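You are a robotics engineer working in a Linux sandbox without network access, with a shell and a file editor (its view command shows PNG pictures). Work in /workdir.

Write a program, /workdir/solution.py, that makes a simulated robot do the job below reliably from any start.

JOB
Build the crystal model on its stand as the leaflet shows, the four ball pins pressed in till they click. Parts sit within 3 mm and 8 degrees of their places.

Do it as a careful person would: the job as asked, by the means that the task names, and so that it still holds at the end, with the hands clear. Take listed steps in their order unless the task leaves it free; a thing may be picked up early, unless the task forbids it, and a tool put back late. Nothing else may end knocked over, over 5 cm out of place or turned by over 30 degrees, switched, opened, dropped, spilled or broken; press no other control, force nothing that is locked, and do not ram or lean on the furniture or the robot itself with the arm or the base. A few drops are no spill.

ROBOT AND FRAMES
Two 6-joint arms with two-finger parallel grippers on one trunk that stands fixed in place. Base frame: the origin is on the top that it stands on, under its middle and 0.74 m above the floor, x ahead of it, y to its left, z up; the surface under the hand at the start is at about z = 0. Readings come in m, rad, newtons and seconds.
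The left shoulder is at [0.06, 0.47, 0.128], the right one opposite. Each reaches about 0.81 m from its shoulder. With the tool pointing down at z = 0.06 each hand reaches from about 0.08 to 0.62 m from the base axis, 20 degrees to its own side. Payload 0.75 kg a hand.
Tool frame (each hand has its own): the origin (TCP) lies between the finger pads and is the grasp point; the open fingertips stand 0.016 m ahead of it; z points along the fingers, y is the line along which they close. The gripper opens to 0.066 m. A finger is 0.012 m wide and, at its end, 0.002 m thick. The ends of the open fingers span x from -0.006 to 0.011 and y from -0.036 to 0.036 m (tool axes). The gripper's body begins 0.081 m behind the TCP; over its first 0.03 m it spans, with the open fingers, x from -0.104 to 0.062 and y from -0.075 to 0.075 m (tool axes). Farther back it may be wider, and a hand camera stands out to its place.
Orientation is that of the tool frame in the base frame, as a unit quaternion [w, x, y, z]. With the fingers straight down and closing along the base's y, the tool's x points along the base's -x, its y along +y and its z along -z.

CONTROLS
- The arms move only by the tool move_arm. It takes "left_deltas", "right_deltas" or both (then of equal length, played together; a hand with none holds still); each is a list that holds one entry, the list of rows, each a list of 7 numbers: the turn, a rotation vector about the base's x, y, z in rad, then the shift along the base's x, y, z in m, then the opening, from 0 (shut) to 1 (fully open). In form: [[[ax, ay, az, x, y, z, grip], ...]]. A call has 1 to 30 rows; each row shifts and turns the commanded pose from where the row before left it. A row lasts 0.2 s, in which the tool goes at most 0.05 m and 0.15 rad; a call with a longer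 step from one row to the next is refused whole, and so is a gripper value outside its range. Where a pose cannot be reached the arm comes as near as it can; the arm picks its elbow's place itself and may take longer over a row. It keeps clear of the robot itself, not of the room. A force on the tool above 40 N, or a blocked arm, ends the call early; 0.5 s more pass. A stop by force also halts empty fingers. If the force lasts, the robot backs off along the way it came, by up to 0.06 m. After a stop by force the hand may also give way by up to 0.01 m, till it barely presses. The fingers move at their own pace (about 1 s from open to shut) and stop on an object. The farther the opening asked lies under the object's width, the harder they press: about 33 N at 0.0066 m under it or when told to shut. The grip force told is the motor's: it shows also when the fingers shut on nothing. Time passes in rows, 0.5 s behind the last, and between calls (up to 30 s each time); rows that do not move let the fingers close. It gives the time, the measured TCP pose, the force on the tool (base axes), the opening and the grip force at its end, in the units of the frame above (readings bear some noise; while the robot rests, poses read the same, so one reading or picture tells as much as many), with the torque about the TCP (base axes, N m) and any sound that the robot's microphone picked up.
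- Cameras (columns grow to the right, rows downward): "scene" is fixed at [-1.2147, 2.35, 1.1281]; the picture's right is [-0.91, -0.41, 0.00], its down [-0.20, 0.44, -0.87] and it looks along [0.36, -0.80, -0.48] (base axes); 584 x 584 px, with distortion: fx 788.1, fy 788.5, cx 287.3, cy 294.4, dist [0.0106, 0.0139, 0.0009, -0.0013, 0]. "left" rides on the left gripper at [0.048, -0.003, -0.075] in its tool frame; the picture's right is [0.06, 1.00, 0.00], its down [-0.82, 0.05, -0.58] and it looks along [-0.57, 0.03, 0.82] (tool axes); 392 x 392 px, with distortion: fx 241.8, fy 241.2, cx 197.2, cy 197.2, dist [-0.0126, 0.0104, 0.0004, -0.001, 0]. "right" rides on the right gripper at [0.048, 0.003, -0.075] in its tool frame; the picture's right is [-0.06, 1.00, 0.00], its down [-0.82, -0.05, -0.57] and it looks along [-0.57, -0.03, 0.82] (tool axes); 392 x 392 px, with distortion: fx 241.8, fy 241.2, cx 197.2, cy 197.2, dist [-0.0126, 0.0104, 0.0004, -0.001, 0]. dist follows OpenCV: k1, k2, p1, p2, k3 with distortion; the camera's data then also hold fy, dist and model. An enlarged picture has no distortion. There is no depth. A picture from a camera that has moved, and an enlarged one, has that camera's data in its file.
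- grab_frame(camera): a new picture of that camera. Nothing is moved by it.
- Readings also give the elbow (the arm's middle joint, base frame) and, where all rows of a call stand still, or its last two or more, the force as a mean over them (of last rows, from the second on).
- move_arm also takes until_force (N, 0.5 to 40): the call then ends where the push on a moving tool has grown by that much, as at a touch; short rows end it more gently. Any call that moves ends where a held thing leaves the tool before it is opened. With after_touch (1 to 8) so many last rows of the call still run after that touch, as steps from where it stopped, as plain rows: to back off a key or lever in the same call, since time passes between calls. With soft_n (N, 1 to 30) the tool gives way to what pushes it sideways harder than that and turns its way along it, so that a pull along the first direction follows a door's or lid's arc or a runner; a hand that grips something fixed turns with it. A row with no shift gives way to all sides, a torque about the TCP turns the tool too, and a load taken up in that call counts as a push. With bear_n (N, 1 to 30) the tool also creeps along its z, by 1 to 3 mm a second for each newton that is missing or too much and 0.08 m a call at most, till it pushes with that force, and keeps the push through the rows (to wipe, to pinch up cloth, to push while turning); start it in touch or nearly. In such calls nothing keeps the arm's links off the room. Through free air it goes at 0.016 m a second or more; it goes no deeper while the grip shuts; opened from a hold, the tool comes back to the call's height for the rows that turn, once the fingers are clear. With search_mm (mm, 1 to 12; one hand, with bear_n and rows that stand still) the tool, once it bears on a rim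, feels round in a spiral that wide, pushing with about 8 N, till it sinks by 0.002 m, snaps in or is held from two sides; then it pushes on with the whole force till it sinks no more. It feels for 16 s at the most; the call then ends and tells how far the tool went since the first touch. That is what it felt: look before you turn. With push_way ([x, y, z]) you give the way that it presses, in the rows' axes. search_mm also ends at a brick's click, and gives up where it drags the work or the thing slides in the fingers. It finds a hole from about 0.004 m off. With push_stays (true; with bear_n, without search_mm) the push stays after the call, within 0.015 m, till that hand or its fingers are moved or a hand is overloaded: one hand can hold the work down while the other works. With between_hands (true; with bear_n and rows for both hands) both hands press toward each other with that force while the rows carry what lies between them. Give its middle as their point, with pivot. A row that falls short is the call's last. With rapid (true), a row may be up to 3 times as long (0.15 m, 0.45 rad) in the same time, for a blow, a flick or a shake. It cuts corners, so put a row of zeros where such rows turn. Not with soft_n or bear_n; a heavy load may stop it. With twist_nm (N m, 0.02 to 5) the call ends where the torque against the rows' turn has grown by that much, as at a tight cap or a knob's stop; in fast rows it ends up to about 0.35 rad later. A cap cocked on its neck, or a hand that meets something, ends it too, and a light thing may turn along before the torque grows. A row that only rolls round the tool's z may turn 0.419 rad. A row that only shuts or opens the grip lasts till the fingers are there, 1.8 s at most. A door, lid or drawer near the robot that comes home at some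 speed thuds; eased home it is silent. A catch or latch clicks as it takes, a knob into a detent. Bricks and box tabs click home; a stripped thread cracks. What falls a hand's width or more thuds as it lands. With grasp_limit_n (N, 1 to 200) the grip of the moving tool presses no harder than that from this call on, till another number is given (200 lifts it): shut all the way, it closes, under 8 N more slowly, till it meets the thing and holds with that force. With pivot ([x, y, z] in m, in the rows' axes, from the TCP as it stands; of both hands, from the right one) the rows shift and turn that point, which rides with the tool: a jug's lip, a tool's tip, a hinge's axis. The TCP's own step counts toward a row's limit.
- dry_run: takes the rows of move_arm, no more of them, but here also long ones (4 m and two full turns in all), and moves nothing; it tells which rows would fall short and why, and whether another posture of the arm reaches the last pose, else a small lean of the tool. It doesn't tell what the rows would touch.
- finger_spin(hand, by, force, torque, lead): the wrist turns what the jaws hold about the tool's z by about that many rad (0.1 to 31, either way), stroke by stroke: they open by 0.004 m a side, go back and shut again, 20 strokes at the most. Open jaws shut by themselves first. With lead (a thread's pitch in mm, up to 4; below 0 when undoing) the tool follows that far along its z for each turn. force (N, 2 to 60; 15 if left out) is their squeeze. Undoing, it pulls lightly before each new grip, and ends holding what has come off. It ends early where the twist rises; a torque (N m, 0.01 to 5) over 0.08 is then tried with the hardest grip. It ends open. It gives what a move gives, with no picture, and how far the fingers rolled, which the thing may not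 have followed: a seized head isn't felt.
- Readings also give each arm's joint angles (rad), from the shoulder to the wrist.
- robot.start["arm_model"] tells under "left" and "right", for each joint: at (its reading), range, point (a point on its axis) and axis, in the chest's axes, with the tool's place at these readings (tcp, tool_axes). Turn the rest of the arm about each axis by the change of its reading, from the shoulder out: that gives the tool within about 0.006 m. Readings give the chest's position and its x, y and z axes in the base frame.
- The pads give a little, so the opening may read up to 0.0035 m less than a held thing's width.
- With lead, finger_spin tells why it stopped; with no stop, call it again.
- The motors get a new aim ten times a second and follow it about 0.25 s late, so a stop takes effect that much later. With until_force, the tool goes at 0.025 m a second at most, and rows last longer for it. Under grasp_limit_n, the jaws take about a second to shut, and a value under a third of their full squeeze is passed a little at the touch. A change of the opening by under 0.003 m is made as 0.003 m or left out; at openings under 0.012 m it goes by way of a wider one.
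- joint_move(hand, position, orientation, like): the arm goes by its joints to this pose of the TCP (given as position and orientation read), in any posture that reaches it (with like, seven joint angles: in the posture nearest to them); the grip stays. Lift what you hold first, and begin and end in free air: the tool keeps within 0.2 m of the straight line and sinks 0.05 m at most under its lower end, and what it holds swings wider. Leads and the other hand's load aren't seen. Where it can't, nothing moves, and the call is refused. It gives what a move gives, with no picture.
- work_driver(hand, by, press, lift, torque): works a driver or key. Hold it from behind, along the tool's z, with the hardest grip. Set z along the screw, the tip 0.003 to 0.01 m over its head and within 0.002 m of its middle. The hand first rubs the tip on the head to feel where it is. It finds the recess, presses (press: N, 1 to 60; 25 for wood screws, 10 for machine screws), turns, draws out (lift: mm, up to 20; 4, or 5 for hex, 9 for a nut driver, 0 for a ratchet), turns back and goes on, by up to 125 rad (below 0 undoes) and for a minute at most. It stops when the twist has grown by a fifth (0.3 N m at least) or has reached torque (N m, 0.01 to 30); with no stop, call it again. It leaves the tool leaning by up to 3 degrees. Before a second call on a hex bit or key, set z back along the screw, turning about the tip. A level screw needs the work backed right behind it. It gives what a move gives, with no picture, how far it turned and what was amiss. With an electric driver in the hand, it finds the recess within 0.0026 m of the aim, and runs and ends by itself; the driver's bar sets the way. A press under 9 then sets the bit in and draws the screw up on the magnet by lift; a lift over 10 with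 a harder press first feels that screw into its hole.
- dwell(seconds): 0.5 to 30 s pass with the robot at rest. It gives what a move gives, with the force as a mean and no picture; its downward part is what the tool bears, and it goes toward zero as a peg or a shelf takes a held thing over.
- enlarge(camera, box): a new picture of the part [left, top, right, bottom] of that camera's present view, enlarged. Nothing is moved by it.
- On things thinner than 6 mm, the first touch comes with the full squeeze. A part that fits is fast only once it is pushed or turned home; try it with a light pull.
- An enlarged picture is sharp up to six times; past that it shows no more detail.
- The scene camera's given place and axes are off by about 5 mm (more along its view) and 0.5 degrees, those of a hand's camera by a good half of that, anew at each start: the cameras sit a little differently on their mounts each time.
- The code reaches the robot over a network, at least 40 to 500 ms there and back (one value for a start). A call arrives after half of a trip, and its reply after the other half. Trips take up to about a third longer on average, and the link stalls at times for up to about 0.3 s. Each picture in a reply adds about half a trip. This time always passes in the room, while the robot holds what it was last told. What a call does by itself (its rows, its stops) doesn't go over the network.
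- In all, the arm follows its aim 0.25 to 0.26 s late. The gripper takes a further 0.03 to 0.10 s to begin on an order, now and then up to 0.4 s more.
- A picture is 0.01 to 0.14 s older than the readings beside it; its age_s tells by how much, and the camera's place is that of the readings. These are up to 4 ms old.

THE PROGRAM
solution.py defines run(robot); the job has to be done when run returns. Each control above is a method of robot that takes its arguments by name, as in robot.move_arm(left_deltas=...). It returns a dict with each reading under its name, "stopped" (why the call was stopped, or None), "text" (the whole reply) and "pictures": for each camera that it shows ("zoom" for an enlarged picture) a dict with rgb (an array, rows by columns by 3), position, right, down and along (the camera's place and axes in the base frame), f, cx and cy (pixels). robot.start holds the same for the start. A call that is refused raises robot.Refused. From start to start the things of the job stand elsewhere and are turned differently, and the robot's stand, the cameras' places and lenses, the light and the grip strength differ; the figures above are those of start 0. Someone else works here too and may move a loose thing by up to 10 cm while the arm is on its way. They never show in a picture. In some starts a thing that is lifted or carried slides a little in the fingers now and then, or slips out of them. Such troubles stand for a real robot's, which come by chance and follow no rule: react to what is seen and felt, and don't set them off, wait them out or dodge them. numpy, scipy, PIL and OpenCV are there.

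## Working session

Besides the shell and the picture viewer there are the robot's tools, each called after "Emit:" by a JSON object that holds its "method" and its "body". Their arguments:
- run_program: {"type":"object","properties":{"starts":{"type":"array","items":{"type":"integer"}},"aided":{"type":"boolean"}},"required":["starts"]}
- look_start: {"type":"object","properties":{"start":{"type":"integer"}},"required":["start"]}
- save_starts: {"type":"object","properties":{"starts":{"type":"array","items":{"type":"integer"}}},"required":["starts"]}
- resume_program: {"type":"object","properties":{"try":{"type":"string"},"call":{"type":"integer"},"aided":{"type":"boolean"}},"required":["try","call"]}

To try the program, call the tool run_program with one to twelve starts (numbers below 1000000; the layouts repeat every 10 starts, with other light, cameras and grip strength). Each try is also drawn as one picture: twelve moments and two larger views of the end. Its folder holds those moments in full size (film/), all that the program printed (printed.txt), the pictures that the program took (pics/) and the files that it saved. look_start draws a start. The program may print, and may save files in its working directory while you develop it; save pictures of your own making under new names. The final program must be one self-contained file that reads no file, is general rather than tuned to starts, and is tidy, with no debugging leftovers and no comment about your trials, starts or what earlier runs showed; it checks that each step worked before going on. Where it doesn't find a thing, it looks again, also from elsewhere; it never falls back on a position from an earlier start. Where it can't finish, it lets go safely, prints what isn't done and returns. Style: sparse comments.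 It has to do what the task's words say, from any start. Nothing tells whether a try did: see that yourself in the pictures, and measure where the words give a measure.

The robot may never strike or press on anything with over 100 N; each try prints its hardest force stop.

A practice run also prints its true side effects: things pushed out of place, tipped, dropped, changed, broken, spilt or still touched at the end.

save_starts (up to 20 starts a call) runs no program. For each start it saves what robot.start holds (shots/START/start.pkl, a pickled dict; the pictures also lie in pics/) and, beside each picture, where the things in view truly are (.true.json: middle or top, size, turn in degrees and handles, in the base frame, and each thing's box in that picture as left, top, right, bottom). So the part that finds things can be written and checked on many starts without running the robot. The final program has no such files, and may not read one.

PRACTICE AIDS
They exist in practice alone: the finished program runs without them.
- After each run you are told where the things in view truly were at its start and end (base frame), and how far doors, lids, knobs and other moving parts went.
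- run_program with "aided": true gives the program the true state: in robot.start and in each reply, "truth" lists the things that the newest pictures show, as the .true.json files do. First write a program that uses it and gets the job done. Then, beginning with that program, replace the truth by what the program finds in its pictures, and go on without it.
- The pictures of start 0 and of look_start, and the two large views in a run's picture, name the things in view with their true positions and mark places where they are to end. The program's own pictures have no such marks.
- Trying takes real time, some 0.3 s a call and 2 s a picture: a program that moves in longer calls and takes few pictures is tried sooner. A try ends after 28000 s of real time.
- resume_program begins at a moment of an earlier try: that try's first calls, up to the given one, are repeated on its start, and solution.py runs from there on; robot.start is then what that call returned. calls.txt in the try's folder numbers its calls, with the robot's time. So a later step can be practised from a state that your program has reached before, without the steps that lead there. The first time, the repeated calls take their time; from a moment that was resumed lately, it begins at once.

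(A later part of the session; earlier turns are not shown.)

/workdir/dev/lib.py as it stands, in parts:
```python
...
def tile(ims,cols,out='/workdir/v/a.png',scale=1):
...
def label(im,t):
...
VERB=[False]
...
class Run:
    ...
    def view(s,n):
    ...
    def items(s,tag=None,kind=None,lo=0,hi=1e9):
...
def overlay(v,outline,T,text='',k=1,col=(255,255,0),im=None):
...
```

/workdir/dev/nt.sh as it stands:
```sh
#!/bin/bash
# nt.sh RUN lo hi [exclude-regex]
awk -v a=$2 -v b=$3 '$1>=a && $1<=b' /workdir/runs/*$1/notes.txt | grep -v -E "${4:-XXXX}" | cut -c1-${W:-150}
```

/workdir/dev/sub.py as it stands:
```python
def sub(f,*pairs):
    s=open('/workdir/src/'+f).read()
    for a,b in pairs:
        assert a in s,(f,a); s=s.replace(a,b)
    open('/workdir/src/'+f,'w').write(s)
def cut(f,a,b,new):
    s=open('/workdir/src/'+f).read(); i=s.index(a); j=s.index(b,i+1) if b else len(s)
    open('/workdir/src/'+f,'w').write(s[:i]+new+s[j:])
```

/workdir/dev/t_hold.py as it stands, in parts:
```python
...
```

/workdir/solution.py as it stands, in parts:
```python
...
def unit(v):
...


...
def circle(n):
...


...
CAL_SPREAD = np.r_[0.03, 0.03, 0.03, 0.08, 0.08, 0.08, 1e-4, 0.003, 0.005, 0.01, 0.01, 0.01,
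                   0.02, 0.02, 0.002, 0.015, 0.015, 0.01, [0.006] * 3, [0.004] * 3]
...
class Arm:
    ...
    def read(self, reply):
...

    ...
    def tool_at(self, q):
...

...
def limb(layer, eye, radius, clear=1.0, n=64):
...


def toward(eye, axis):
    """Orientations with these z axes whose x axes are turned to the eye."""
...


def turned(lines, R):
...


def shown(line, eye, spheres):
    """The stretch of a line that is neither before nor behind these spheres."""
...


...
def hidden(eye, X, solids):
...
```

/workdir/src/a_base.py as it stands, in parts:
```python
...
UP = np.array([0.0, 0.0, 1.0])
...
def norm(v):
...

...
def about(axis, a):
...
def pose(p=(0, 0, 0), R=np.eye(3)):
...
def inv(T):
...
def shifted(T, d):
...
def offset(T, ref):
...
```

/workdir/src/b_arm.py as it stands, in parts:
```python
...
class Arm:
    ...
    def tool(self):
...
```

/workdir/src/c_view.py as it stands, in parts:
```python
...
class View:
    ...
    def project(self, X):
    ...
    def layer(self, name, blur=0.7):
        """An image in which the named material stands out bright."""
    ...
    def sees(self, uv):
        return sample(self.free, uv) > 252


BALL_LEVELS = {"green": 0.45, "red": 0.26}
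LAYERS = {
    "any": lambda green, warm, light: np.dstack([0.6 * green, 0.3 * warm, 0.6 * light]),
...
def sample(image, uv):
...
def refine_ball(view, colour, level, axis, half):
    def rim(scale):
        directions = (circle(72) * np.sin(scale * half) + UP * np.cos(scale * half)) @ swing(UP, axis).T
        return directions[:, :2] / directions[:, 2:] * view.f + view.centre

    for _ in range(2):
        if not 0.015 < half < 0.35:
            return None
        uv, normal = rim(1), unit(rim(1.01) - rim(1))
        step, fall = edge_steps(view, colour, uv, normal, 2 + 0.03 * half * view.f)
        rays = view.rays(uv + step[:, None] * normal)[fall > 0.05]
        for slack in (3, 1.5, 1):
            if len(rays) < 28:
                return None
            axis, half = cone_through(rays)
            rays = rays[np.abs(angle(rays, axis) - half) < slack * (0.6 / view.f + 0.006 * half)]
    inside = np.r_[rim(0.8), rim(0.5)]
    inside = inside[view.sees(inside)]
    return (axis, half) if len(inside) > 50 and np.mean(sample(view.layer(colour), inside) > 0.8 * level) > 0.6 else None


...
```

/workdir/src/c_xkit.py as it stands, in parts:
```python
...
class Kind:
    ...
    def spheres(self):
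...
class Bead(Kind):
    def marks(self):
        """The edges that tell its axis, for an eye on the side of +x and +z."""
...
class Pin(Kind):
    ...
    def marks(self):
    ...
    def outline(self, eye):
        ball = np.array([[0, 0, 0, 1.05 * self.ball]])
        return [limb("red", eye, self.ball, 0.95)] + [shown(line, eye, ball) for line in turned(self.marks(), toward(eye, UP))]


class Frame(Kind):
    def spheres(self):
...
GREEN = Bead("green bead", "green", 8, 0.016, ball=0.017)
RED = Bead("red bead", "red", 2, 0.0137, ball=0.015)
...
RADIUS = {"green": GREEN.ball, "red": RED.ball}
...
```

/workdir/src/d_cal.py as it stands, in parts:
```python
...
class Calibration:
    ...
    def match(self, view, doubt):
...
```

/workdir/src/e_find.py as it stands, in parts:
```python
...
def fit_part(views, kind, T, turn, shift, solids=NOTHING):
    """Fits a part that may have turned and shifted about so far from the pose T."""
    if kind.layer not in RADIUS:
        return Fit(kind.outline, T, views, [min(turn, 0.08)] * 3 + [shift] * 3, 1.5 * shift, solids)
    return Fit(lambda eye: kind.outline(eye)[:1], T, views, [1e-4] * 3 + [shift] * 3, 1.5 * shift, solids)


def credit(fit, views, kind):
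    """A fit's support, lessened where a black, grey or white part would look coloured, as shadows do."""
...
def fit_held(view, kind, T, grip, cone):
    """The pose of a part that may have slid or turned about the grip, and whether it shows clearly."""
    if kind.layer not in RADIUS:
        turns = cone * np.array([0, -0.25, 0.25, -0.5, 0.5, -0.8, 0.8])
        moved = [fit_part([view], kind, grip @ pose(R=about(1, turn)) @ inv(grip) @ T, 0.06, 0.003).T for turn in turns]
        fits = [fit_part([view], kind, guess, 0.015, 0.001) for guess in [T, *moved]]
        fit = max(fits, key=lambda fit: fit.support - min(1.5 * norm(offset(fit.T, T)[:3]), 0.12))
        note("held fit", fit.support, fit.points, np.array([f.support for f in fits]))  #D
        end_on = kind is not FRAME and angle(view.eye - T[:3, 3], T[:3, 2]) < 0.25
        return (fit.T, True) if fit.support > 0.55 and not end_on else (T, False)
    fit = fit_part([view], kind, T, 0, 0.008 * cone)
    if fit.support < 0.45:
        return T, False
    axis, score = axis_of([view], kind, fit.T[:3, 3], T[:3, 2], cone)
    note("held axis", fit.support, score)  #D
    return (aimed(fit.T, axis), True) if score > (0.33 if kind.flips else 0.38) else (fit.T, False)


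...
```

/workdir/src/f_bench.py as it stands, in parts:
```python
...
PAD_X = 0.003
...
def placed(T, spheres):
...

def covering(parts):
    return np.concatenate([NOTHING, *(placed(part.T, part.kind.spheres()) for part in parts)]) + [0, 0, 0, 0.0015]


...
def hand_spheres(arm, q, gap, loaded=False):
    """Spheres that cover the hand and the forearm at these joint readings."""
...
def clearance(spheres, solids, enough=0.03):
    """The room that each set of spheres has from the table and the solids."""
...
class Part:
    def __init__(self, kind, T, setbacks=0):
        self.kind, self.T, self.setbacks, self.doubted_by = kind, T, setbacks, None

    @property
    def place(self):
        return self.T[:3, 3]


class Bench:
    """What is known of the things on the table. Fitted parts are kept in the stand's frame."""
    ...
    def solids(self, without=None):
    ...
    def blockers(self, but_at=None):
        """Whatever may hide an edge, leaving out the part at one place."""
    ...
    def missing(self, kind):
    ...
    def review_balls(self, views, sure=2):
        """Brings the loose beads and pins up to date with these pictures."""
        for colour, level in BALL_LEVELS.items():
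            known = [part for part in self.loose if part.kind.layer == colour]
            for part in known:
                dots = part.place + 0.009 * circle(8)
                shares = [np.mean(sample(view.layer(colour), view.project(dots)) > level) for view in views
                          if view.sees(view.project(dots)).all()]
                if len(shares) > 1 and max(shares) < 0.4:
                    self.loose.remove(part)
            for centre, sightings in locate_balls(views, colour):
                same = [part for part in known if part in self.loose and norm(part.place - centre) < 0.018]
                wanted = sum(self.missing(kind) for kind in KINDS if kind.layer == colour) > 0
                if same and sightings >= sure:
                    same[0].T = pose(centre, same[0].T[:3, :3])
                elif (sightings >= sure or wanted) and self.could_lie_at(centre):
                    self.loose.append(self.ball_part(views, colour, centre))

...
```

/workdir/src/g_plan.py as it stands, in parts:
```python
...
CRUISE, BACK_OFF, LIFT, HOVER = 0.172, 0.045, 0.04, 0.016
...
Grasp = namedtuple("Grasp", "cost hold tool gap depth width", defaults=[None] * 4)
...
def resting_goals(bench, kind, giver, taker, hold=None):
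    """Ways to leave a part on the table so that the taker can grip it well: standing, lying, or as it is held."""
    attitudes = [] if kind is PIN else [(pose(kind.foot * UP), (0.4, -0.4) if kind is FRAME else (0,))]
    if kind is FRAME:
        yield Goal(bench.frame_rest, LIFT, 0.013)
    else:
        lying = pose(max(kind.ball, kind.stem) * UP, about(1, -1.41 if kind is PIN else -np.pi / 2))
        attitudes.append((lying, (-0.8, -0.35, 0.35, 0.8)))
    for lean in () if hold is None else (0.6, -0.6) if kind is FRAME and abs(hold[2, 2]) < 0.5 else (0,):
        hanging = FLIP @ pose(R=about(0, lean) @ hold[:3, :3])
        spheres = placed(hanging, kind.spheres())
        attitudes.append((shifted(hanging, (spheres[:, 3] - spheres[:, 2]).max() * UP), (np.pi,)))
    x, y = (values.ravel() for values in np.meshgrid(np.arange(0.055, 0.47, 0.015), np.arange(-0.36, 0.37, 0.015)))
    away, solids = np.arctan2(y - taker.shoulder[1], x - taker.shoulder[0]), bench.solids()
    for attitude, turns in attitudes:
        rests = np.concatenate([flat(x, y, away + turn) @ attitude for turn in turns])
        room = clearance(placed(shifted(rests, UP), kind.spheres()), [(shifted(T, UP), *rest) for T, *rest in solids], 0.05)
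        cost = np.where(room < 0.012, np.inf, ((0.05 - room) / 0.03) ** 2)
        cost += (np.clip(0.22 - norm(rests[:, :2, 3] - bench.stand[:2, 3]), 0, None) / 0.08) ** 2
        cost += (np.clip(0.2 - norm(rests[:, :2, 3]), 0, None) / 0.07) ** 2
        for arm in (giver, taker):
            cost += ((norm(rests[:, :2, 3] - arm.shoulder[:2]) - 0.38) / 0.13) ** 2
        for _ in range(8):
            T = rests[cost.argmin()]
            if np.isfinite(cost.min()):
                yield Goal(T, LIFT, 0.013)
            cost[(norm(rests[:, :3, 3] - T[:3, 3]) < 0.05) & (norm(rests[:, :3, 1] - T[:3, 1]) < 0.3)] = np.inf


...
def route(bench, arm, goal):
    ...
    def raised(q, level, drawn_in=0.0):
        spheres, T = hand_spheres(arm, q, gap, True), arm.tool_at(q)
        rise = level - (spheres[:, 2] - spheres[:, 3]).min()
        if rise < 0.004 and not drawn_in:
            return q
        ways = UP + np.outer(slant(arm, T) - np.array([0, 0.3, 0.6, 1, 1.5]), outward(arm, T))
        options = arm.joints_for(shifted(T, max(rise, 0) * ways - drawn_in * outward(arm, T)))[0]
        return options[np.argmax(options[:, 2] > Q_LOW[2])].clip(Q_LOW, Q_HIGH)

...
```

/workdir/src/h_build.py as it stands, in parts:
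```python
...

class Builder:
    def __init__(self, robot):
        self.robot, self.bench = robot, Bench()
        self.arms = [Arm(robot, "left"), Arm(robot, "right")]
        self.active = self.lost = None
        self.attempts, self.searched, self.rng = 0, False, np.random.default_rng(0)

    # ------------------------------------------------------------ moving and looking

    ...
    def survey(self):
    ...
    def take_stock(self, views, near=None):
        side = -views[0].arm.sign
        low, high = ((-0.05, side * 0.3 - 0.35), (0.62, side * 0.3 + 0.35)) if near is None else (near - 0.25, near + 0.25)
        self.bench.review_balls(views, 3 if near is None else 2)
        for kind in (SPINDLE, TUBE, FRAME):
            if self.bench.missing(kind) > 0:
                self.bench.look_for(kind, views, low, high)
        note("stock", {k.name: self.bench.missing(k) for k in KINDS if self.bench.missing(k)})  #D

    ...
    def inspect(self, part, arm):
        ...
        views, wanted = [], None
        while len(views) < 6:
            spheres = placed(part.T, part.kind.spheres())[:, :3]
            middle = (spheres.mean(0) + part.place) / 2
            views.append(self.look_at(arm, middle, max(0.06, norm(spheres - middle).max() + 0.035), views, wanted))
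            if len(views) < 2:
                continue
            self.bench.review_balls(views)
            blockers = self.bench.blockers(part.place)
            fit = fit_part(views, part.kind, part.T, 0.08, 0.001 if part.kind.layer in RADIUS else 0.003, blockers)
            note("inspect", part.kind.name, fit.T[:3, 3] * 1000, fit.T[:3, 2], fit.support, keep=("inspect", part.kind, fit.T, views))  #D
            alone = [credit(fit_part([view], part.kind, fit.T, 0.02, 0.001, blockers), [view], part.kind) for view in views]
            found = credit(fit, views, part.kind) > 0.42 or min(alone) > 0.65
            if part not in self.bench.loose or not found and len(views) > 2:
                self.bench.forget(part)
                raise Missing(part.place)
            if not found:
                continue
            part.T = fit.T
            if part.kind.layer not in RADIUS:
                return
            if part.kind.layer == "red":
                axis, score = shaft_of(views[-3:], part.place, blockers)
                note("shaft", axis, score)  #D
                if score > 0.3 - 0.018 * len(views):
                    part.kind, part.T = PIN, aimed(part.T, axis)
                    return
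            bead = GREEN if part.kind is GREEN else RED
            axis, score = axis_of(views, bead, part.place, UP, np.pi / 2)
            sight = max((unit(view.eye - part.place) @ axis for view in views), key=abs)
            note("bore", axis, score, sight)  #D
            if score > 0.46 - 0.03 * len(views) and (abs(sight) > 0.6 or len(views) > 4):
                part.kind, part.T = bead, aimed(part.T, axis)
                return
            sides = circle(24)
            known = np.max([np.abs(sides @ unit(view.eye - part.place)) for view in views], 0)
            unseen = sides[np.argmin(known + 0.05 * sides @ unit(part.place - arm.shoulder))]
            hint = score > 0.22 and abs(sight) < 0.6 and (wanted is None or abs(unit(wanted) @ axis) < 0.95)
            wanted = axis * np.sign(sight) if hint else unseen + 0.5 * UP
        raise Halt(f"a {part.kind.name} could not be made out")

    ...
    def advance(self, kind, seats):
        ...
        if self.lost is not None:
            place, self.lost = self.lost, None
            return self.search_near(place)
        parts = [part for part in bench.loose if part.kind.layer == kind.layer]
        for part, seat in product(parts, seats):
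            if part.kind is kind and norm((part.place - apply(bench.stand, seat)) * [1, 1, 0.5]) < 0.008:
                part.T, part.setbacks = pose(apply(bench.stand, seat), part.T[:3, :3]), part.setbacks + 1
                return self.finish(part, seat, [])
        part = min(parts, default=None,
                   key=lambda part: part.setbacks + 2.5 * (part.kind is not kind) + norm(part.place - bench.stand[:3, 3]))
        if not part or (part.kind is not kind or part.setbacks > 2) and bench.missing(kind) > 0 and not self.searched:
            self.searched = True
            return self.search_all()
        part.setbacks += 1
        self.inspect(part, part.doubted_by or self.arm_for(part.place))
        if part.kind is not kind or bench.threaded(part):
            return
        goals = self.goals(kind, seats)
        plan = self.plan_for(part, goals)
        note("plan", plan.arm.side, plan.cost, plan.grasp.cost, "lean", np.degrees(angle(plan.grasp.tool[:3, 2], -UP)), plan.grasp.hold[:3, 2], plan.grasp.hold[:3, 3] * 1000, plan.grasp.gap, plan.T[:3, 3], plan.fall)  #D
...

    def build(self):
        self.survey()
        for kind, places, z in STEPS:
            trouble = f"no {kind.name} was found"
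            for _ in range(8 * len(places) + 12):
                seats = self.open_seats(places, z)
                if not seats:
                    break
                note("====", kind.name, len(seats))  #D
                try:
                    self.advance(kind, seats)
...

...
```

```bash
cd /workdir/dev && python3 - <<'E'
from lib import *
r=Run('019_start97')
print(r.log[737][2]['text'][:900]); print(np.array(r.log[737][1]['left_deltas'][0]).sum(0))
tile([label(r.view(n).rgb.copy(),n) for n in (735,736,738,744,746)],5,scale=0.7)
E
python3 t_hold.py 018 019 | tail -30
```

```text
clock: 1450.6
left_position: [0.2284, 0.0097, 0.2743]
left_orientation: [0.083, 0.959, 0.235, 0.137]
left_force: [4.1, -19.2, 7.3]
left_torque: [-0.25, 0.0, -0.03]
left_finger_gap: 0.0127
left_gripper_force: 33.3
left_joint angles: [1.33, 0.372, 0.0, 0.935, -0.276, 1.66, -1.381]
left_elbow: [0.0991, 0.3101, 0.3858]
right_position: [0.3602, -0.4661, 0.2758]
right_orientation: [-0.016, 0.004, 1.0, 0.005]
right_force: [-9.6, 0.4, -8.3]
right_torque: [0.09, -0.19, 0.01]
right_finger_gap: 0.066
right_gripper_force: 0.1
right_joint angles: [0.005, -0.166, 0.0, 1.597, 0.012, 1.742, 0.014]
right_elbow: [0.0691, -0.4701, 0.434]
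left joints allow a turn about the tool's z of: [1.571, -4.363]
chest position: [-0.0, -0.0, 0.1281]
chest axes: [[1.0, 0.0, 0.0], [0.0, 1.0, 0.0], [0.0, 0.0, 1.0]]
stops so far: 1, the hardest at 50 N
[ 0.43 -0.57 -0.94  0.07  0.14  0.19  0.  ]
   slide 80 667 bead [  -1. -136.   -0.    0.   -0.   -1.]
    81 pin 422 CALL ["right hand out of reach, approached as far as the arm can: row 3 (row 3: the arm would meet the robot's body; short by 0.004 m and 0.0 rad)
83 bead 718 held axis 0.88 0.201
   slide 84 152 bead [-4. 19. -0. -0. -0. -3.]
   slide 85 244 bead [-1. 16. -0.  1. -0. -3.]
   slide 85 279 pin [ 11. -20.   0.   0.   0.  -3.]
   slide 85 681 tube [ 0. 97. -1.  2. -0. -3.]
86 bead 662 held axis 0.846 0.206
   slide 87 365 pin [ 22.   3. -22.   1.  -1.   3.]
   slide 87 518 tube [  6. -42.  -4.  -0.  -0.   3.]
{'bead': (98, 100), 'spindle': (11, 11), 'pin': (41, 41), 'tube': (52, 52), 'frame': (10, 10)}
```

View /workdir/v/a.png

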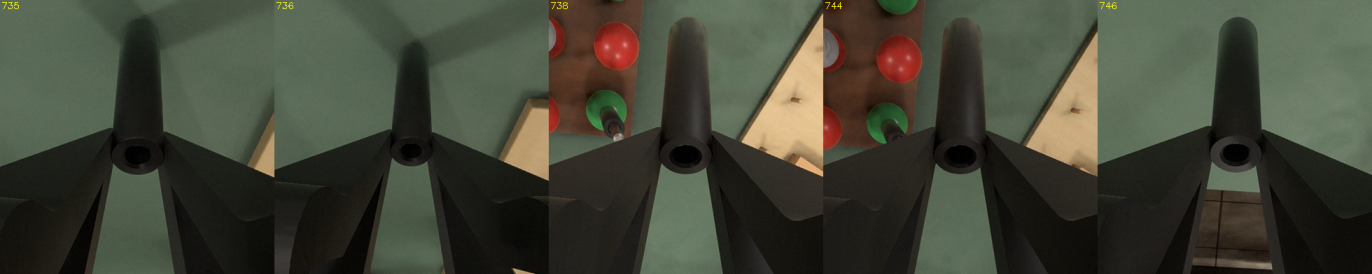

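```bash
cd /workdir/dev && cat > e.py <<'E'
from sub import *
sub('e_find.py',
("""        moved = [fit_part([view], kind, grip @ pose(R=about(1, turn)) @ inv(grip) @ T, 0.06, 0.003).T for turn in turns]
        fits = [fit_part([view], kind, guess, 0.015, 0.001) for guess in [T, *moved]]
        fit = max(fits, key=lambda fit: fit.support - min(1.5 * norm(offset(fit.T, T)[:3]), 0.12))
""","""        guesses = [grip @ pose(R=about(1, turn)) @ inv(grip) @ T for turn in turns]
        guesses += [shifted(T, -slide * UP) for slide in (0.006, 0.012)]
        moved = [fit_part([view], kind, guess, 0.06, 0.003).T for guess in guesses]
        fits = [fit_part([view], kind, guess, 0.015, 0.001) for guess in [T, *moved]]
        fit = max(fits, key=lambda fit: fit.support - min(1.5 * norm(offset(fit.T, T) * [1, 1, 1, 6, 6, 6]), 0.12))
"""))
E
python3 e.py; cat > t_slide.py <<'E'
from lib import *
for name in sys.argv[1:]:
    r=Run(name); prev=None; cnt=0
    for n,t,k,T,vs in r.items('hold'):
        if k.layer in RADIUS: prev=None; continue
        v=vs[0]
        if prev is not None and prev[0] is k and n-prev[2]<9:
            T0=v.tool@prev[1]
            T2,clear=fit_held(v,k,T0,v.tool@pose([PAD_X,0,0.006]),0.45); d=offset(T2,T)*1000; cnt+=1
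            if norm(d[3:])>0.6 or not clear: print(name,n,k.name,clear,d)
        prev=(k,inv(v.tool)@T,n)
    print(name,cnt)
E
python3 t_slide.py 019_start97 018_start80 018_start81 018_start82 018_start83 018_start84 018_start85 018_start86 018_start87 018_start88 018_start89
```

```text
019_start97 122 grey spindle True [  5.03   2.11   0.02   0.27   0.25 -18.51]
019_start97 125 grey spindle False [0. 0. 0. 0. 0. 0.]
019_start97 126 grey spindle False [-0.  0.  0.  0.  0.  0.]
019_start97 127 grey spindle False [0. 0. 0. 0. 0. 0.]
019_start97 130 grey spindle True [ -5.2    2.74   0.02  -0.31  -0.38 -18.  ]
019_start97 709 black tube True [-24.11  13.36   1.1    0.52   0.96  -0.49]
019_start97 736 black tube True [  2.72  -7.94  -0.01   0.25   0.71 -15.9 ]
019_start97 738 black tube False [0. 0. 0. 0. 0. 0.]
019_start97 739 black tube False [ 0.  0.  0. -0. -0.  0.]
019_start97 742 black tube False [0. 0. 0. 0. 0. 0.]
019_start97 743 black tube False [-0.  0. -0.  0.  0. -0.]
019_start97 744 black tube False [0. 0. 0. 0. 0. 0.]
019_start97 746 black tube True [  0.41   5.22   0.03   0.15   0.02 -15.13]
019_start97 40
018_start80 489 black tube True [ 12.9  -20.69   1.45  -0.95  -0.67   0.71]
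018_start80 507 black tube True [ 13.8  -18.68   0.85  -0.75  -0.59   0.44]
018_start80 633 white frame True [-6.24  5.85  1.97 -0.1   0.11 -0.75]
018_start80 24
018_start81 21
018_start82 16
018_start83 18
018_start84 657 white frame False [ 0.  0. -0.  0.  0.  0.]
018_start84 19
018_start85 681 black tube True [ 56.4  -61.01   0.38   0.12   0.09  -2.85]
018_start85 24
018_start86 18
018_start87 518 black tube True [ 1.29 13.17  5.96  0.28  0.21 -0.5 ]
018_start87 32
018_start88 16
018_start89 646 black tube True [-14.23   7.72  -0.27   0.31   0.55  -0.28]
018_start89 39
```

```bash
cd /workdir/dev && sed -i 's/for slide in (0.006, 0.012)\]/for slide in (0.005, 0.01, 0.016)]/' ../src/e_find.py && python3 - <<'E'
from lib import *
ims=[]; VERB[0]=True
for name,N in (('018_start85',681),('018_start80',489),('018_start80',507),('019_start97',709)):
    r=Run(name); its=list(r.items('hold',lo=N-9,hi=N)); (n0,_,k,Tp,vp),(n,_,k,T,vs)=its[-2:]; v=vs[0]
    T0=v.tool@inv(vp[0].tool)@Tp; T2,c=fit_held(v,k,T0,v.tool@pose([PAD_X,0,0.006]),0.45)
    print(name,n0,n,'old',offset(inv(v.tool)@T,inv(v.tool)@T0)*1000,'new',offset(inv(v.tool)@T2,inv(v.tool)@T0)*1000)
    ims+=[overlay(v,k.outline,T,'old'),overlay(v,k.outline,T2,'new')]
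tile(ims,4)
E
cd ..; W=130 dev/nt.sh 018_start85 676 700 "held|stand"
```

```text
held fit 0.8823529411764706 51 [0.57 0.94 0.48 0.94 0.45 0.94 0.44 0.52 0.88 0.57 0.55]
018_start85 679 681 old [ 0.1  96.52 -1.02  1.83 -0.28 -2.69] new [ 5.53 13.33 -4.33  3.47 -0.28 -0.36]
held fit 0.8085106382978723 47 [0.81 0.79 0.79 0.83 0.62 0.41 0.39 0.33 0.59 0.41 0.35]
018_start80 487 489 old [ 0.98 19.96  0.78 -0.19  0.29  2.28] new [ 3.75 -4.15 -2.04  0.47  0.39  1.09]
held fit 0.8709677419354839 62 [0.87 0.87 0.87 0.87 0.73 0.45 0.51 0.3  0.63 0.45 0.38]
018_start80 505 507 old [ 2.04 10.08 -0.27 -1.33  0.01  1.44] new [  3.33 -13.08  -1.75  -0.71   0.05   0.59]
held fit 0.9166666666666666 48 [0.92 0.94 0.96 0.92 0.48 0.38 0.47 0.46 0.54 0.49 0.48]
019_start97 707 709 old [  2.98 -31.05  -1.12   0.76   0.04  -1.29] new [ 0.75 -3.56 -0.51  0.13 -0.05 -0.28]
677 gripped 12.5 [ 8.73 -7.23 -1.74 -0.24 1.31 2.96] [6.7 6.6 0.5]
678 ==== black tube 2
679 hold True [-6.4 8.36 4.75 2.57 0.34 1.71]
681 hold True [ 0.1 96.52 -1.02 1.83 -0.28 -2.69]
681 HALT the black tube has turned in the fingers
681 ==== black tube 2
682 hold True [-0.29 -4.16 -0.76 0.06 0.02 -0.07]
684 hold True [-0.89 2.96 0.78 -0.04 0.1 0.03]
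693 hold True [-0.86 5.41 0.73 0.02 0.31 0.04]
695 hold True [-3.47 6.4 3.14 0.44 -0.28 -0.1 ]
695 entered [[ -0.31 0.14 -12.97]] [2.4 5. 6.3]
696 down 0.00854 [ 1.61 3.72 -0.54 -0.34 0. 11.1 ] [3.2 3.6 5.1]
699 seated 0 0 [0. 0. 0. 0. 0. 0.]
```

View /workdir/v/a.png

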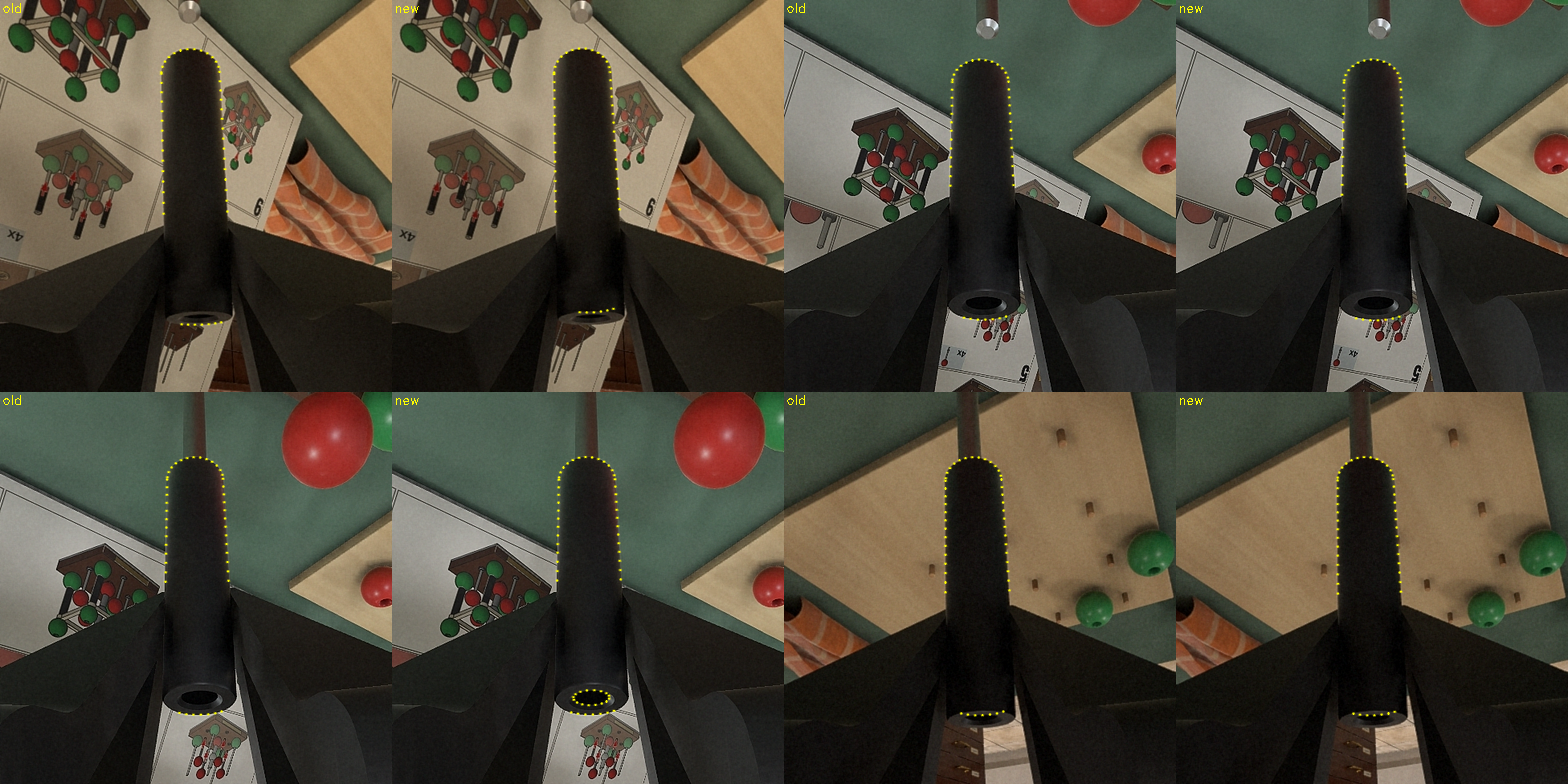

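```bash
cd /workdir/dev && sed -i 's/for slide in (0.005, 0.01, 0.016)\]/for slide in (0.011, 0.017)]/; s/\[1, 1, 1, 6, 6, 6\]), 0.12/[1, 1, 1, 8, 8, 8]), 0.12/' ../src/e_find.py && python3 t_slide.py 019_start97 018_start85 018_start80 018_start84; cd ..; cat src/a_base.py src/d_cal.py; cat dev/rec.py; awk 'length>120 && !/#D$/' src/*.py | wc -l
```

```text
019_start97 122 grey spindle True [  5.45   1.6    0.02   0.23   0.22 -18.39]
019_start97 125 grey spindle False [0. 0. 0. 0. 0. 0.]
019_start97 126 grey spindle False [-0.  0.  0.  0.  0.  0.]
019_start97 127 grey spindle False [0. 0. 0. 0. 0. 0.]
019_start97 130 grey spindle True [ -5.28   1.83   0.02  -0.38  -0.39 -18.17]
019_start97 709 black tube True [-24.11  13.36   1.1    0.52   0.96  -0.49]
019_start97 736 black tube True [  2.7   -7.7   -0.03   0.25   0.71 -15.89]
019_start97 738 black tube True [-4.4  -5.12 -3.31  5.25  0.82 -6.73]
019_start97 739 black tube False [ 0.  0.  0. -0. -0.  0.]
019_start97 742 black tube False [0. 0. 0. 0. 0. 0.]
019_start97 743 black tube False [-0.  0. -0.  0.  0. -0.]
019_start97 744 black tube False [0. 0. 0. 0. 0. 0.]
019_start97 746 black tube True [  0.43   4.66   0.02   0.12   0.02 -15.18]
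019_start97 40
018_start85 24
018_start80 489 black tube True [ 12.9  -20.69   1.45  -0.95  -0.67   0.71]
018_start80 507 black tube True [ 13.8  -18.68   0.85  -0.75  -0.59   0.44]
018_start80 24
018_start84 657 white frame False [ 0.  0. -0.  0.  0.  0.]
018_start84 19
"""Builds the perovskite cell on its stand, in the leaflet's order.

Both hand cameras first survey the table; those pictures also calibrate the arms. Each part is then measured
where it lies, gripped so that the same hold suits the stand, measured again in the hand, fitted and checked.
Lengths are in m, poses are 4 x 4 matrices in the base frame, and a part's own z is its bore or shaft.
"""
from collections import namedtuple
from contextlib import suppress
from functools import lru_cache
from itertools import chain, product

import cv2
import numpy as np
from scipy import ndimage
from scipy.spatial.transform import Rotation

UP = np.array([0.0, 0.0, 1.0])
NOTHING = np.zeros((0, 4))


# ---------------------------------------------------------------- geometry

def norm(v):
    return np.linalg.norm(v, axis=-1)


def unit(v):
    v = np.asarray(v, float)
    return v / np.maximum(norm(v), 1e-12)[..., None]


def angle(a, b):
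    return np.arccos(np.clip(np.sum(unit(a) * unit(b), -1), -1, 1))


def rot(v):
    v = np.array(v, float)
    return Rotation.from_rotvec(v.reshape(-1, 3)).as_matrix().reshape(v.shape[:-1] + (3, 3))


def rotvec(R):
    return Rotation.from_matrix(R).as_rotvec()


def about(axis, a):
    a = np.asarray(a, float)
    i, j = (axis + 1) % 3, (axis + 2) % 3
    R = np.zeros(a.shape + (3, 3))
    R[..., axis, axis] = 1
    R[..., i, i] = R[..., j, j] = np.cos(a)
    R[..., j, i] = np.sin(a)
    R[..., i, j] = -R[..., j, i]
    return R


def swing(a, b):
    """The smallest rotation that takes direction a to direction b."""
    return rot(unit(np.cross(a, b) + [1e-10, 0, 0]) * angle(a, b)[..., None])


def pose(p=(0, 0, 0), R=np.eye(3)):
    p = np.asarray(p, float)
    T = np.zeros(np.broadcast_shapes(p.shape[:-1], R.shape[:-2]) + (4, 4))
    T[..., :3, :3], T[..., :3, 3], T[..., 3, 3] = R, p, 1
    return T


def pointing(p, axis):
    return pose(p, swing(UP, axis))


def inv(T):
    R = np.swapaxes(T[..., :3, :3], -1, -2)
    return pose(-(R @ T[..., :3, 3:])[..., 0], R)


def apply(T, X):
    X = np.asarray(X, float)
    shift = T[..., :3, 3] if X.ndim == 1 or T.ndim == 2 else T[..., None, :3, 3]
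    return X @ np.swapaxes(T[..., :3, :3], -1, -2) + shift


def shifted(T, d):
    return pose(T[..., :3, 3] + d, T[..., :3, :3])


def backed(T, distance):
    return shifted(T, -distance * T[..., :3, 2])


def nudged(T, x):
    return pose(T[:3, 3] + x[3:], rot(x[:3]) @ T[:3, :3])


def offset(T, ref):
    return np.r_[rotvec(T[:3, :3] @ ref[:3, :3].T), T[:3, 3] - ref[:3, 3]]


def flat(x, y, yaw, z=0.0):
    return pose(np.stack(np.broadcast_arrays(x, y, z), -1), about(2, yaw))


def planar(T):
    return np.r_[T[:2, 3], np.arctan2(T[1, 0], T[0, 0])]


def heading(a):
    return about(2, a)[..., 0]


def circle(n):
    return heading((np.arange(n) + 0.5) * 2 * np.pi / n)


def globe(n, share=1.0):
    """Evenly spread directions, or the share of them that is nearest to straight up."""
    k = np.arange(n * share) + 0.5
    z = 1 - 2 * k / n
    return heading(k * 2.399963) * np.sqrt(1 - z * z)[:, None] + z[:, None] * UP


# ---------------------------------------------------------------- calibration

class Calibration:
    """Fits an arm's joint, base and camera errors so that its pictures agree on the balls and the boards."""

    def __init__(self, arm):
        self.arm, self.views = arm, []
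        self.colours, self.places, self.sightings = [], np.zeros((0, 3)), []
        self.boards, self.board_sightings = np.zeros((0, 3)), []

    def add(self, view):
        view.place()
        self.views.append(view)
        self.match(view, 0.16)
        self.solve(4)

    def match(self, view, doubt):
        balls = [(colour, *ball) for colour in RADIUS for ball in view.balls(colour)]
        centres = [view.eye + view.T[:3, :3] @ axis * RADIUS[colour] / np.sin(half) for colour, axis, half in balls]
        keep = [i for i, c in enumerate(centres) if -0.02 - 0.3 * doubt < c[2] < 0.12 + 0.2 * doubt]
        expected = unit((self.places - view.eye) @ view.T[:3, :3])
        pairs = [(i, k, balls[i][1] - expected[k]) for i in keep for k, colour in enumerate(self.colours)
                 if colour == balls[i][0] and norm(balls[i][1] - expected[k]) < doubt + 0.03
                 and abs(np.log(norm(centres[i] - view.eye) / norm(self.places[k] - view.eye))) < 0.12 + 0.4 * doubt]
        shifts = [np.zeros(3)] + [d for _, _, d in pairs if norm(d) < doubt]
        shift = max(shifts, key=lambda s: len({i for i, _, d in pairs if norm(d - s) < 0.035}) - norm(s) / 0.09)
        for i in keep:
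            miss, k = min([(norm(d - shift), k) for j, k, d in pairs if j == i], default=(1, 0))
            if miss > 0.03 + 0.1 * doubt:
                k = len(self.colours)
                self.colours.append(balls[i][0])
                self.places = np.r_[self.places, [centres[i]]]
            self.sightings.append((view, k, *balls[i][1:]))

    def rematch(self):
        self.colours, self.places, self.sightings = [], np.zeros((0, 3)), []
        for view in self.views:
            self.match(view, 0.0)
        self.solve(8)

    def add_board(self, view, fit, T):
        """Takes in one picture's fit of a board that lies flat at about T."""
        state = planar(T)
        same = np.flatnonzero(norm((self.boards - state) * [1, 1, 0.1]) < 0.012)
        if not len(same):
            same, self.boards = [len(self.boards)], np.r_[self.boards, [state]]
        spread = np.linalg.inv(fit.information + np.eye(6)) + np.diag([0.0015] * 3 + [0.0002] * 3) ** 2
        self.board_sightings.append((view, same[-1], inv(view.T) @ fit.T, np.linalg.inv(np.linalg.cholesky(spread))))

    def last_board(self):
        return self.boards[self.board_sightings[-1][1]].copy()

    def solve(self, rounds):
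        arm, n = self.arm, len(CAL_SPREAD)
        m = n + self.places.size
        for turn in range(rounds):
            H, g = np.eye(m + self.boards.size) * 10.0, np.zeros(m + self.boards.size)
            tolerance = max(2.5, 40 / 3 ** turn)

            def add(columns, J, r, scale=tolerance):
                w = 1 / (1 + r @ r / scale ** 2)
                H[np.ix_(columns, columns)] += w * J.T @ J
                g[columns] += w * J.T @ r

            add(np.arange(n), np.diag(1 / CAL_SPREAD), arm.cal / CAL_SPREAD, np.inf)
            twists = {view: arm.camera_twists(view.q) for view in self.views}

            def moves(view, X):
                return twists[view][3:] + np.cross(twists[view][:3].T, X).T

            for k, X in enumerate(self.places):
                add([n + 3 * k + 2], np.array([[1 / 0.006]]), np.array([(X[2] - 0.02) / 0.006]), 1.5)
            for view, k, axis, half in self.sightings:
                ray, far = view.T[:3, :3] @ axis, RADIUS[self.colours[k]] / np.sin(half)
                W = swing(UP, ray).T / (far * np.array([[0.0015], [0.0015], [0.04]]))
                add(np.r_[:n, n + 3 * k:n + 3 * k + 3], W @ np.c_[moves(view, self.places[k]), -np.eye(3)],
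                    W @ (view.eye + far * ray - self.places[k]))
            for view, k, seen, W in self.board_sightings:
                T = view.T @ seen
                J = np.c_[np.r_[twists[view][:3], moves(view, T[:3, 3])], -np.eye(6)[:, [3, 4, 2]]]
                add(np.r_[:n, m + 3 * k:m + 3 * k + 3], W @ J, W @ offset(T, flat(*self.boards[k])), 2 * tolerance)
            step = -np.linalg.solve(H, g)
            arm.cal = arm.cal + step[:n]
            self.places = self.places + step[n:m].reshape(-1, 3)
            self.boards = self.boards + step[m:].reshape(-1, 3)
            for view in self.views:
                view.place()


import pickle, time, traceback
np.set_printoptions(precision=2, suppress=True, linewidth=250)
NOTES, KEPT, REC = [], [], [None]
def note(*a, keep=None):
    r = REC[0]
    NOTES.append(f"{r.n if r else 0} " + ' '.join(f'{x:.3g}' if isinstance(x, (float, np.floating)) else ' '.join(str(x).split()) for x in a))
    if keep: KEPT.append((r.n if r else 0, keep[0], keep[1] and keep[1].name, keep[2], [(v.n, v.T) for v in keep[3]]))
_init = View.__init__
def _view_init(s, *a):
    _init(s, *a); s.n = REC[0].n if REC[0] else 0
View.__init__ = _view_init
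class Rec:
    def __init__(s, robot):
        s.r = robot; s.start = robot.start; s.Refused = robot.Refused; s.log = [('start', {}, s.pack(robot.start))]; s.n = 0; REC[0] = s
    def pack(s, r):
        r = dict(r); r['pictures'] = {k: dict(p, rgb=None) for k, p in r.get('pictures', {}).items()}
        return r
    def __getattr__(s, name):
        def f(**kw):
            if s.n > 1700: raise RuntimeError("too many calls")
            r = getattr(s.r, name)(**kw); s.n += 1
            s.log.append((name, kw, s.pack(r)))
            extra = [l for l in r['text'].split('\n') if not l.startswith(('left_', 'right_', 'clock', 'chest')) and "allow a turn" not in l and "stops so far" not in l and 'mean' not in l]
            if name not in ('enlarge', 'dry_run') and (extra or r['stopped']): note('   CALL', extra)
            return r
        return f
def run(robot):
    robot = Rec(robot); t = time.time(); b = Builder(robot)
    try: main(b)
    except Exception: note(traceback.format_exc()); print(traceback.format_exc()[-300:])
    print('fitted', len(b.bench.fitted), 'cpu', round(time.process_time()), 'wall', round(time.time() - t), 'halts', sum('HALT' in n or 'MISSING' in n for n in NOTES))
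    open('notes.txt', 'w').write('\n'.join(NOTES) + '\n')
    state = dict(arms={a.side: (a.cal, a.origin, a.cast) for a in b.arms}, stand=b.bench.stand, fixtures=b.bench.fixtures, pegs=b.bench.pegs,
                 loose=[(p.kind.name, p.T) for p in b.bench.loose], fitted=[(p.kind.name, p.T) for p in b.bench.fitted])
    pickle.dump((robot.log, KEPT, state), open('log.pkl', 'wb'))
def main(b):
    try: b.build()
    except Halt as h: print('STOPPED', h); note('STOPPED', h)
    b.withdraw()
11
```

```bash
cd /workdir && grep -l Traceback runs/01[6-9]*/notes.txt; awk 'length>120 && !/#D$/ {print FILENAME": "$0}' src/*.py; cat dev/names.py; python3 -m pyflakes --version; python3 -m pycodestyle --version
```

```text
runs/017_start76/notes.txt
src/c_view.py:     return (axis, half) if len(inside) > 50 and np.mean(sample(view.layer(colour), inside) > 0.8 * level) > 0.6 else None
src/c_xkit.py:         return [limb("red", eye, self.ball, 0.95)] + [shown(line, eye, ball) for line in turned(self.marks(), toward(eye, UP))]
src/e_find.py:             weight = ~hidden(view.eye, X.reshape(-1, 3), np.r_[solids, [[*centre, 1.1 * kind.ball]]]).reshape(match.shape)
src/e_find.py:     tints = [-tint for view in views for tint in sample(view.layer("grey"), view.project(X))[view.sees(view.project(X))]]
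src/g_plan.py:     return [Grasp(cost, hold, tool, *size) for cost, hold, tool, size in zip(best, holds, tools, sizes) if cost < np.inf]
src/g_plan.py:         room = clearance(placed(shifted(rests, UP), kind.spheres()), [(shifted(T, UP), *rest) for T, *rest in solids], 0.05)
src/g_plan.py:         good = plain & (clearance(spheres, solids) > 0.02) & ((spheres[..., 2] - spheres[..., 3]).min(1) > CRUISE - 0.005)
src/h_build.py:         return fit if fit.support > enough and sum(fit.hits.get(layer, 0) for layer in ("brass", *RADIUS)) > 10 else None
src/h_build.py:         low, high = ((-0.05, side * 0.3 - 0.35), (0.62, side * 0.3 + 0.35)) if near is None else (near - 0.25, near + 0.25)
src/h_build.py:             alone = [credit(fit_part([view], part.kind, fit.T, 0.02, 0.001, blockers), [view], part.kind) for view in views]
src/h_build.py:                    key=lambda part: part.setbacks + 2.5 * (part.kind is not kind) + norm(part.place - bench.stand[:3, 3]))
import ast,builtins,symtable,sys
src=open('/workdir/solution.py').read(); top=symtable.symtable(src,'s','exec')
defined={s.get_name() for s in top.get_symbols() if s.is_assigned() or s.is_imported() or s.is_namespace()}|set(dir(builtins)); used=set()
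def walk(t):
    for s in t.get_symbols():
        if s.is_referenced() and (s.is_global() or t is top):
            used.add(s.get_name())
            if s.get_name() not in defined: print('UNDEFINED',s.get_name(),t.get_name())
    for c in t.get_children(): walk(c)
walk(top); print('unused:',sorted(defined-used-set(dir(builtins))))
tree=ast.parse(src); attrs={n.attr for n in ast.walk(tree) if isinstance(n,ast.Attribute) and isinstance(n.ctx,ast.Store)}|{n.name for n in ast.walk(tree) if isinstance(n,ast.FunctionDef)}|{n.id for n in ast.walk(tree) if isinstance(n,ast.Name) and isinstance(n.ctx,ast.Store)}
print('attrs?',sorted({n.attr for n in ast.walk(tree) if isinstance(n,ast.Attribute) and isinstance(n.value,(ast.Name,ast.Attribute)) and getattr(n.value,'id',getattr(n.value,'attr',''))in('self','arm','bench','part','kind','view','fit','plan','active') and n.attr not in attrs}))
python3.13: No module named pyflakes
python3.13: No module named pycodestyle
```

```bash
cd /workdir/dev && cat > e.py <<'E'
from sub import *
sub('c_view.py',
("""    inside = np.r_[rim(0.8), rim(0.5)]
    inside = inside[view.sees(inside)]
    return (axis, half) if len(inside) > 50 and np.mean(sample(view.layer(colour), inside) > 0.8 * level) > 0.6 else None
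""","""    inside = view.values(colour, np.r_[rim(0.8), rim(0.5)])
    return (axis, half) if len(inside) > 50 and np.mean(inside > 0.8 * level) > 0.6 else None
"""),
("""        return sample(self.free, uv) > 252
""","""        return sample(self.free, uv) > 252

    def values(self, name, uv):
        return sample(self.layer(name), uv)[self.sees(uv)]
"""))
sub('c_xkit.py',
("""        ball = np.array([[0, 0, 0, 1.05 * self.ball]])
        return [limb("red", eye, self.ball, 0.95)] + [shown(line, eye, ball) for line in turned(self.marks(), toward(eye, UP))]
""","""        ball, marks = np.array([[0, 0, 0, 1.05 * self.ball]]), turned(self.marks(), toward(eye, UP))
        return [limb("red", eye, self.ball, 0.95)] + [shown(line, eye, ball) for line in marks]
"""))
sub('e_find.py',
("""            weight = ~hidden(view.eye, X.reshape(-1, 3), np.r_[solids, [[*centre, 1.1 * kind.ball]]]).reshape(match.shape)
""","""            blockers = np.r_[solids, [[*centre, 1.1 * kind.ball]]]
            weight = ~hidden(view.eye, X.reshape(-1, 3), blockers).reshape(match.shape)
"""),
("""for tint in sample(view.layer("grey"), view.project(X))[view.sees(view.project(X))]]""","""for tint in view.values("grey", view.project(X))]"""))
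sub('f_bench.py',
("""                dots = part.place + 0.009 * circle(8)
                shares = [np.mean(sample(view.layer(colour), view.project(dots)) > level) for view in views
                          if view.sees(view.project(dots)).all()]
""","""                rings = [view.values(colour, view.project(part.place + 0.009 * circle(8))) for view in views]
                shares = [np.mean(values > level) for values in rings if len(values) == 8]
"""))
sub('g_plan.py',
("""    return [Grasp(cost, hold, tool, *size) for cost, hold, tool, size in zip(best, holds, tools, sizes) if cost < np.inf]
""","""    return [Grasp(best[i], holds[i], tools[i], *sizes[i]) for i in np.flatnonzero(np.isfinite(best))]
"""),
("""    away, solids = np.arctan2(y - taker.shoulder[1], x - taker.shoulder[0]), bench.solids()
""","""    away = np.arctan2(y - taker.shoulder[1], x - taker.shoulder[0])
    off_table = [(shifted(T, UP), *shape) for T, *shape in bench.solids()]
"""),
("""kind.spheres()), [(shifted(T, UP), *rest) for T, *rest in solids], 0.05)""","""kind.spheres()), off_table, 0.05)"""),
("""        good = plain & (clearance(spheres, solids) > 0.02) & ((spheres[..., 2] - spheres[..., 3]).min(1) > CRUISE - 0.005)
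""","""        good = plain & (clearance(spheres, solids) > 0.02) & (lowest(spheres) > CRUISE - 0.005)
"""),
("""        spheres, T = hand_spheres(arm, q, gap, True), arm.tool_at(q)
        rise = level - (spheres[:, 2] - spheres[:, 3]).min()
""","""        T, rise = arm.tool_at(q), level - lowest(hand_spheres(arm, q, gap, True))
"""),
("""        spheres = placed(hanging, kind.spheres())
        attitudes.append((shifted(hanging, (spheres[:, 3] - spheres[:, 2]).max() * UP), (np.pi,)))
""","""        attitudes.append((shifted(hanging, -lowest(placed(hanging, kind.spheres())) * UP), (np.pi,)))
"""))
sub('f_bench.py',
("""def covering(parts):""","""def lowest(spheres):
    return (spheres[..., 2] - spheres[..., 3]).min(-1)


def covering(parts):"""))
sub('d_cal.py',
("""        self.arm, self.views = arm, []
""","""        arm.cal, arm.origin = np.zeros(len(CAL_SPREAD)), np.eye(4)
        self.arm, self.views = arm, []
"""))
sub('h_build.py',
("""        return fit if fit.support > enough and sum(fit.hits.get(layer, 0) for layer in ("brass", *RADIUS)) > 10 else None
""","""        landmarks = sum(fit.hits.get(layer, 0) for layer in ("brass", *RADIUS))
        return fit if fit.support > enough and landmarks > 10 else None
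"""),
("""        side = -views[0].arm.sign
        low, high = ((-0.05, side * 0.3 - 0.35), (0.62, side * 0.3 + 0.35)) if near is None else (near - 0.25, near + 0.25)
""","""        y = -0.3 * views[0].arm.sign
        low, high = ((-0.05, y - 0.35), (0.62, y + 0.35)) if near is None else (near - 0.25, near + 0.25)
"""),
("""            blockers = self.bench.blockers(part.place)
            fit = fit_part(views, part.kind, part.T, 0.08, 0.001 if part.kind.layer in RADIUS else 0.003, blockers)
""","""            kind, blockers = part.kind, self.bench.blockers(part.place)
            fit = fit_part(views, kind, part.T, 0.08, 0.001 if kind.layer in RADIUS else 0.003, blockers)
"""),
("""            alone = [credit(fit_part([view], part.kind, fit.T, 0.02, 0.001, blockers), [view], part.kind) for view in views]
            found = credit(fit, views, part.kind) > 0.42 or min(alone) > 0.65
            if part not in self.bench.loose or not found and len(views) > 2:
""","""            alone = [credit(fit_part([view], kind, fit.T, 0.02, 0.001, blockers), [view], kind) for view in views]
            found = credit(fit, views, kind) > 0.42 or min(alone) > 0.65
            if part not in self.bench.loose or (not found and len(views) > 2):
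"""),
("""            if part.kind.layer not in RADIUS:
                return
            if part.kind.layer == "red":
""","""            if kind.layer not in RADIUS:
                return
            if kind.layer == "red":
"""),
("bead = GREEN if part.kind is GREEN else RED","bead = GREEN if kind is GREEN else RED"),
("""            sides = circle(24)
            known = np.max([np.abs(sides @ unit(view.eye - part.place)) for view in views], 0)
            unseen = sides[np.argmin(known + 0.05 * sides @ unit(part.place - arm.shoulder))]
""",""),
("if hint else unseen + 0.5 * UP","if hint else unseen_side(views, part.place)"),
("""class Builder:""","""def unseen_side(views, X):
    \"\"\"A low direction from X that shows what these pictures do not, on the arm's side if that will do.\"\"\"
    sides = circle(24)
    known = np.max([np.abs(sides @ unit(view.eye - X)) for view in views], 0)
    return sides[np.argmin(known + 0.05 * sides @ unit(X - views[0].arm.shoulder))] + 0.5 * UP


class Builder:"""),
("""        part = min(parts, default=None,
                   key=lambda part: part.setbacks + 2.5 * (part.kind is not kind) + norm(part.place - bench.stand[:3, 3]))
        if not part or (part.kind is not kind or part.setbacks > 2) and bench.missing(kind) > 0 and not self.searched:
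""","""        efforts = [part.setbacks + 2.5 * (part.kind is not kind) + norm(part.place - bench.place) for part in parts]
        part = parts[np.argmin(efforts)] if parts else None
        if not part or ((part.kind is not kind or part.setbacks > 2) and bench.missing(kind) > 0 and not self.searched):
"""),
("""    def build(self):
        self.survey()
""","""    def build(self):
        try:
            self.survey()
        except Halt:
            self.survey()
"""))
sub('f_bench.py',("""    @property
    def deck(self):""","""    @property
    def place(self):
        return self.stand[:3, 3]

    @property
    def deck(self):"""))
E
python3 e.py && cd .. && sed -i 's/bench\.stand\[:3, 3\]/bench.site/g; s/bench\.place/bench.site/g' src/h_build.py && python3 - <<'E'
s=open('/workdir/src/f_bench.py').read()
s=s.replace("""    def place(self):
        return self.stand[:3, 3]""","""    def site(self):
        return self.stand[:3, 3]""")
open('/workdir/src/f_bench.py','w').write(s)
E
cat > dev/build.sh <<'E'
#!/bin/bash
# build.sh            final program
# build.sh FILES...   with the recorder and these dev files
cd /workdir
if [ $# -gt 0 ]; then cat src/*.py dev/rec.py > solution.py; for f in "$@"; do cat dev/$f >> solution.py; done
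else cat src/*.py | grep -v '#D$' > solution.py; fi
python3 -m py_compile solution.py && wc -l solution.py
python3 dev/names.py
E
dev/build.sh; awk 'length>120' solution.py; grep -n "note(" solution.py; grep -n "#" solution.py | grep -v -- "-----"; dev/build.sh x_none.py
```

```text
2112 solution.py
unused: ['run']
attrs? ['sum']
128:SAG = np.array([0, 0.0028, 0.0017, 0.011, 0.011, 0.0])           # rad per N m of gravity
129:GIVE = np.array([0, 0.004, 0.0027, 0.015, 0.015, 0.0])           # rad per N m of a push
130:FRICTION = np.array([0.003, 0.016, 0.007, 0.003, 0.003, 0.003])  # rad by which a joint trails its command
132:# Spread of the calibration: joint offsets, joint flex, base turn and shift, camera turn and shift.
535:# An outline is a list of (layer, points, tangents, outward directions) in a thing's own frame.
1331:PRESS_GAP, PRESSED = 0.008, np.array([PAD_X, 0, 0.0305])  # the opening, and the ball's place under the fingertips
1332:# Where a part may be gripped, with a cost for each choice: how far from its middle, and how near the fingertips.
1337:Goal = namedtuple("Goal", "T rise fall")  # a part's resting pose, the height it comes from, how far it may slide down
1432:    reserve = grasp_list[0].tool is not None  # a part that is yet to be gripped will not sit quite as planned
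1438:        costs += (3 if interim else 40) * (holds[g, 2, 0] + 0.03).clip(0, 0.3)  # seen end on by the camera
1580:# Bearing, reach and height of the hand, then extra wrist pitch, side swing and roll.
1588:# Wrist joints for the close looks at the stand.
1886:        if kind is FRAME and arm.gap < arm.first_gap - 0.0008:  # its bar has rolled over: the frame hangs down
2067:        plan.arm.failed_grasps.append(plan.grasp.tool)  # until the part has arrived
2178 solution.py
unused: ['run']
attrs? ['sum']
```

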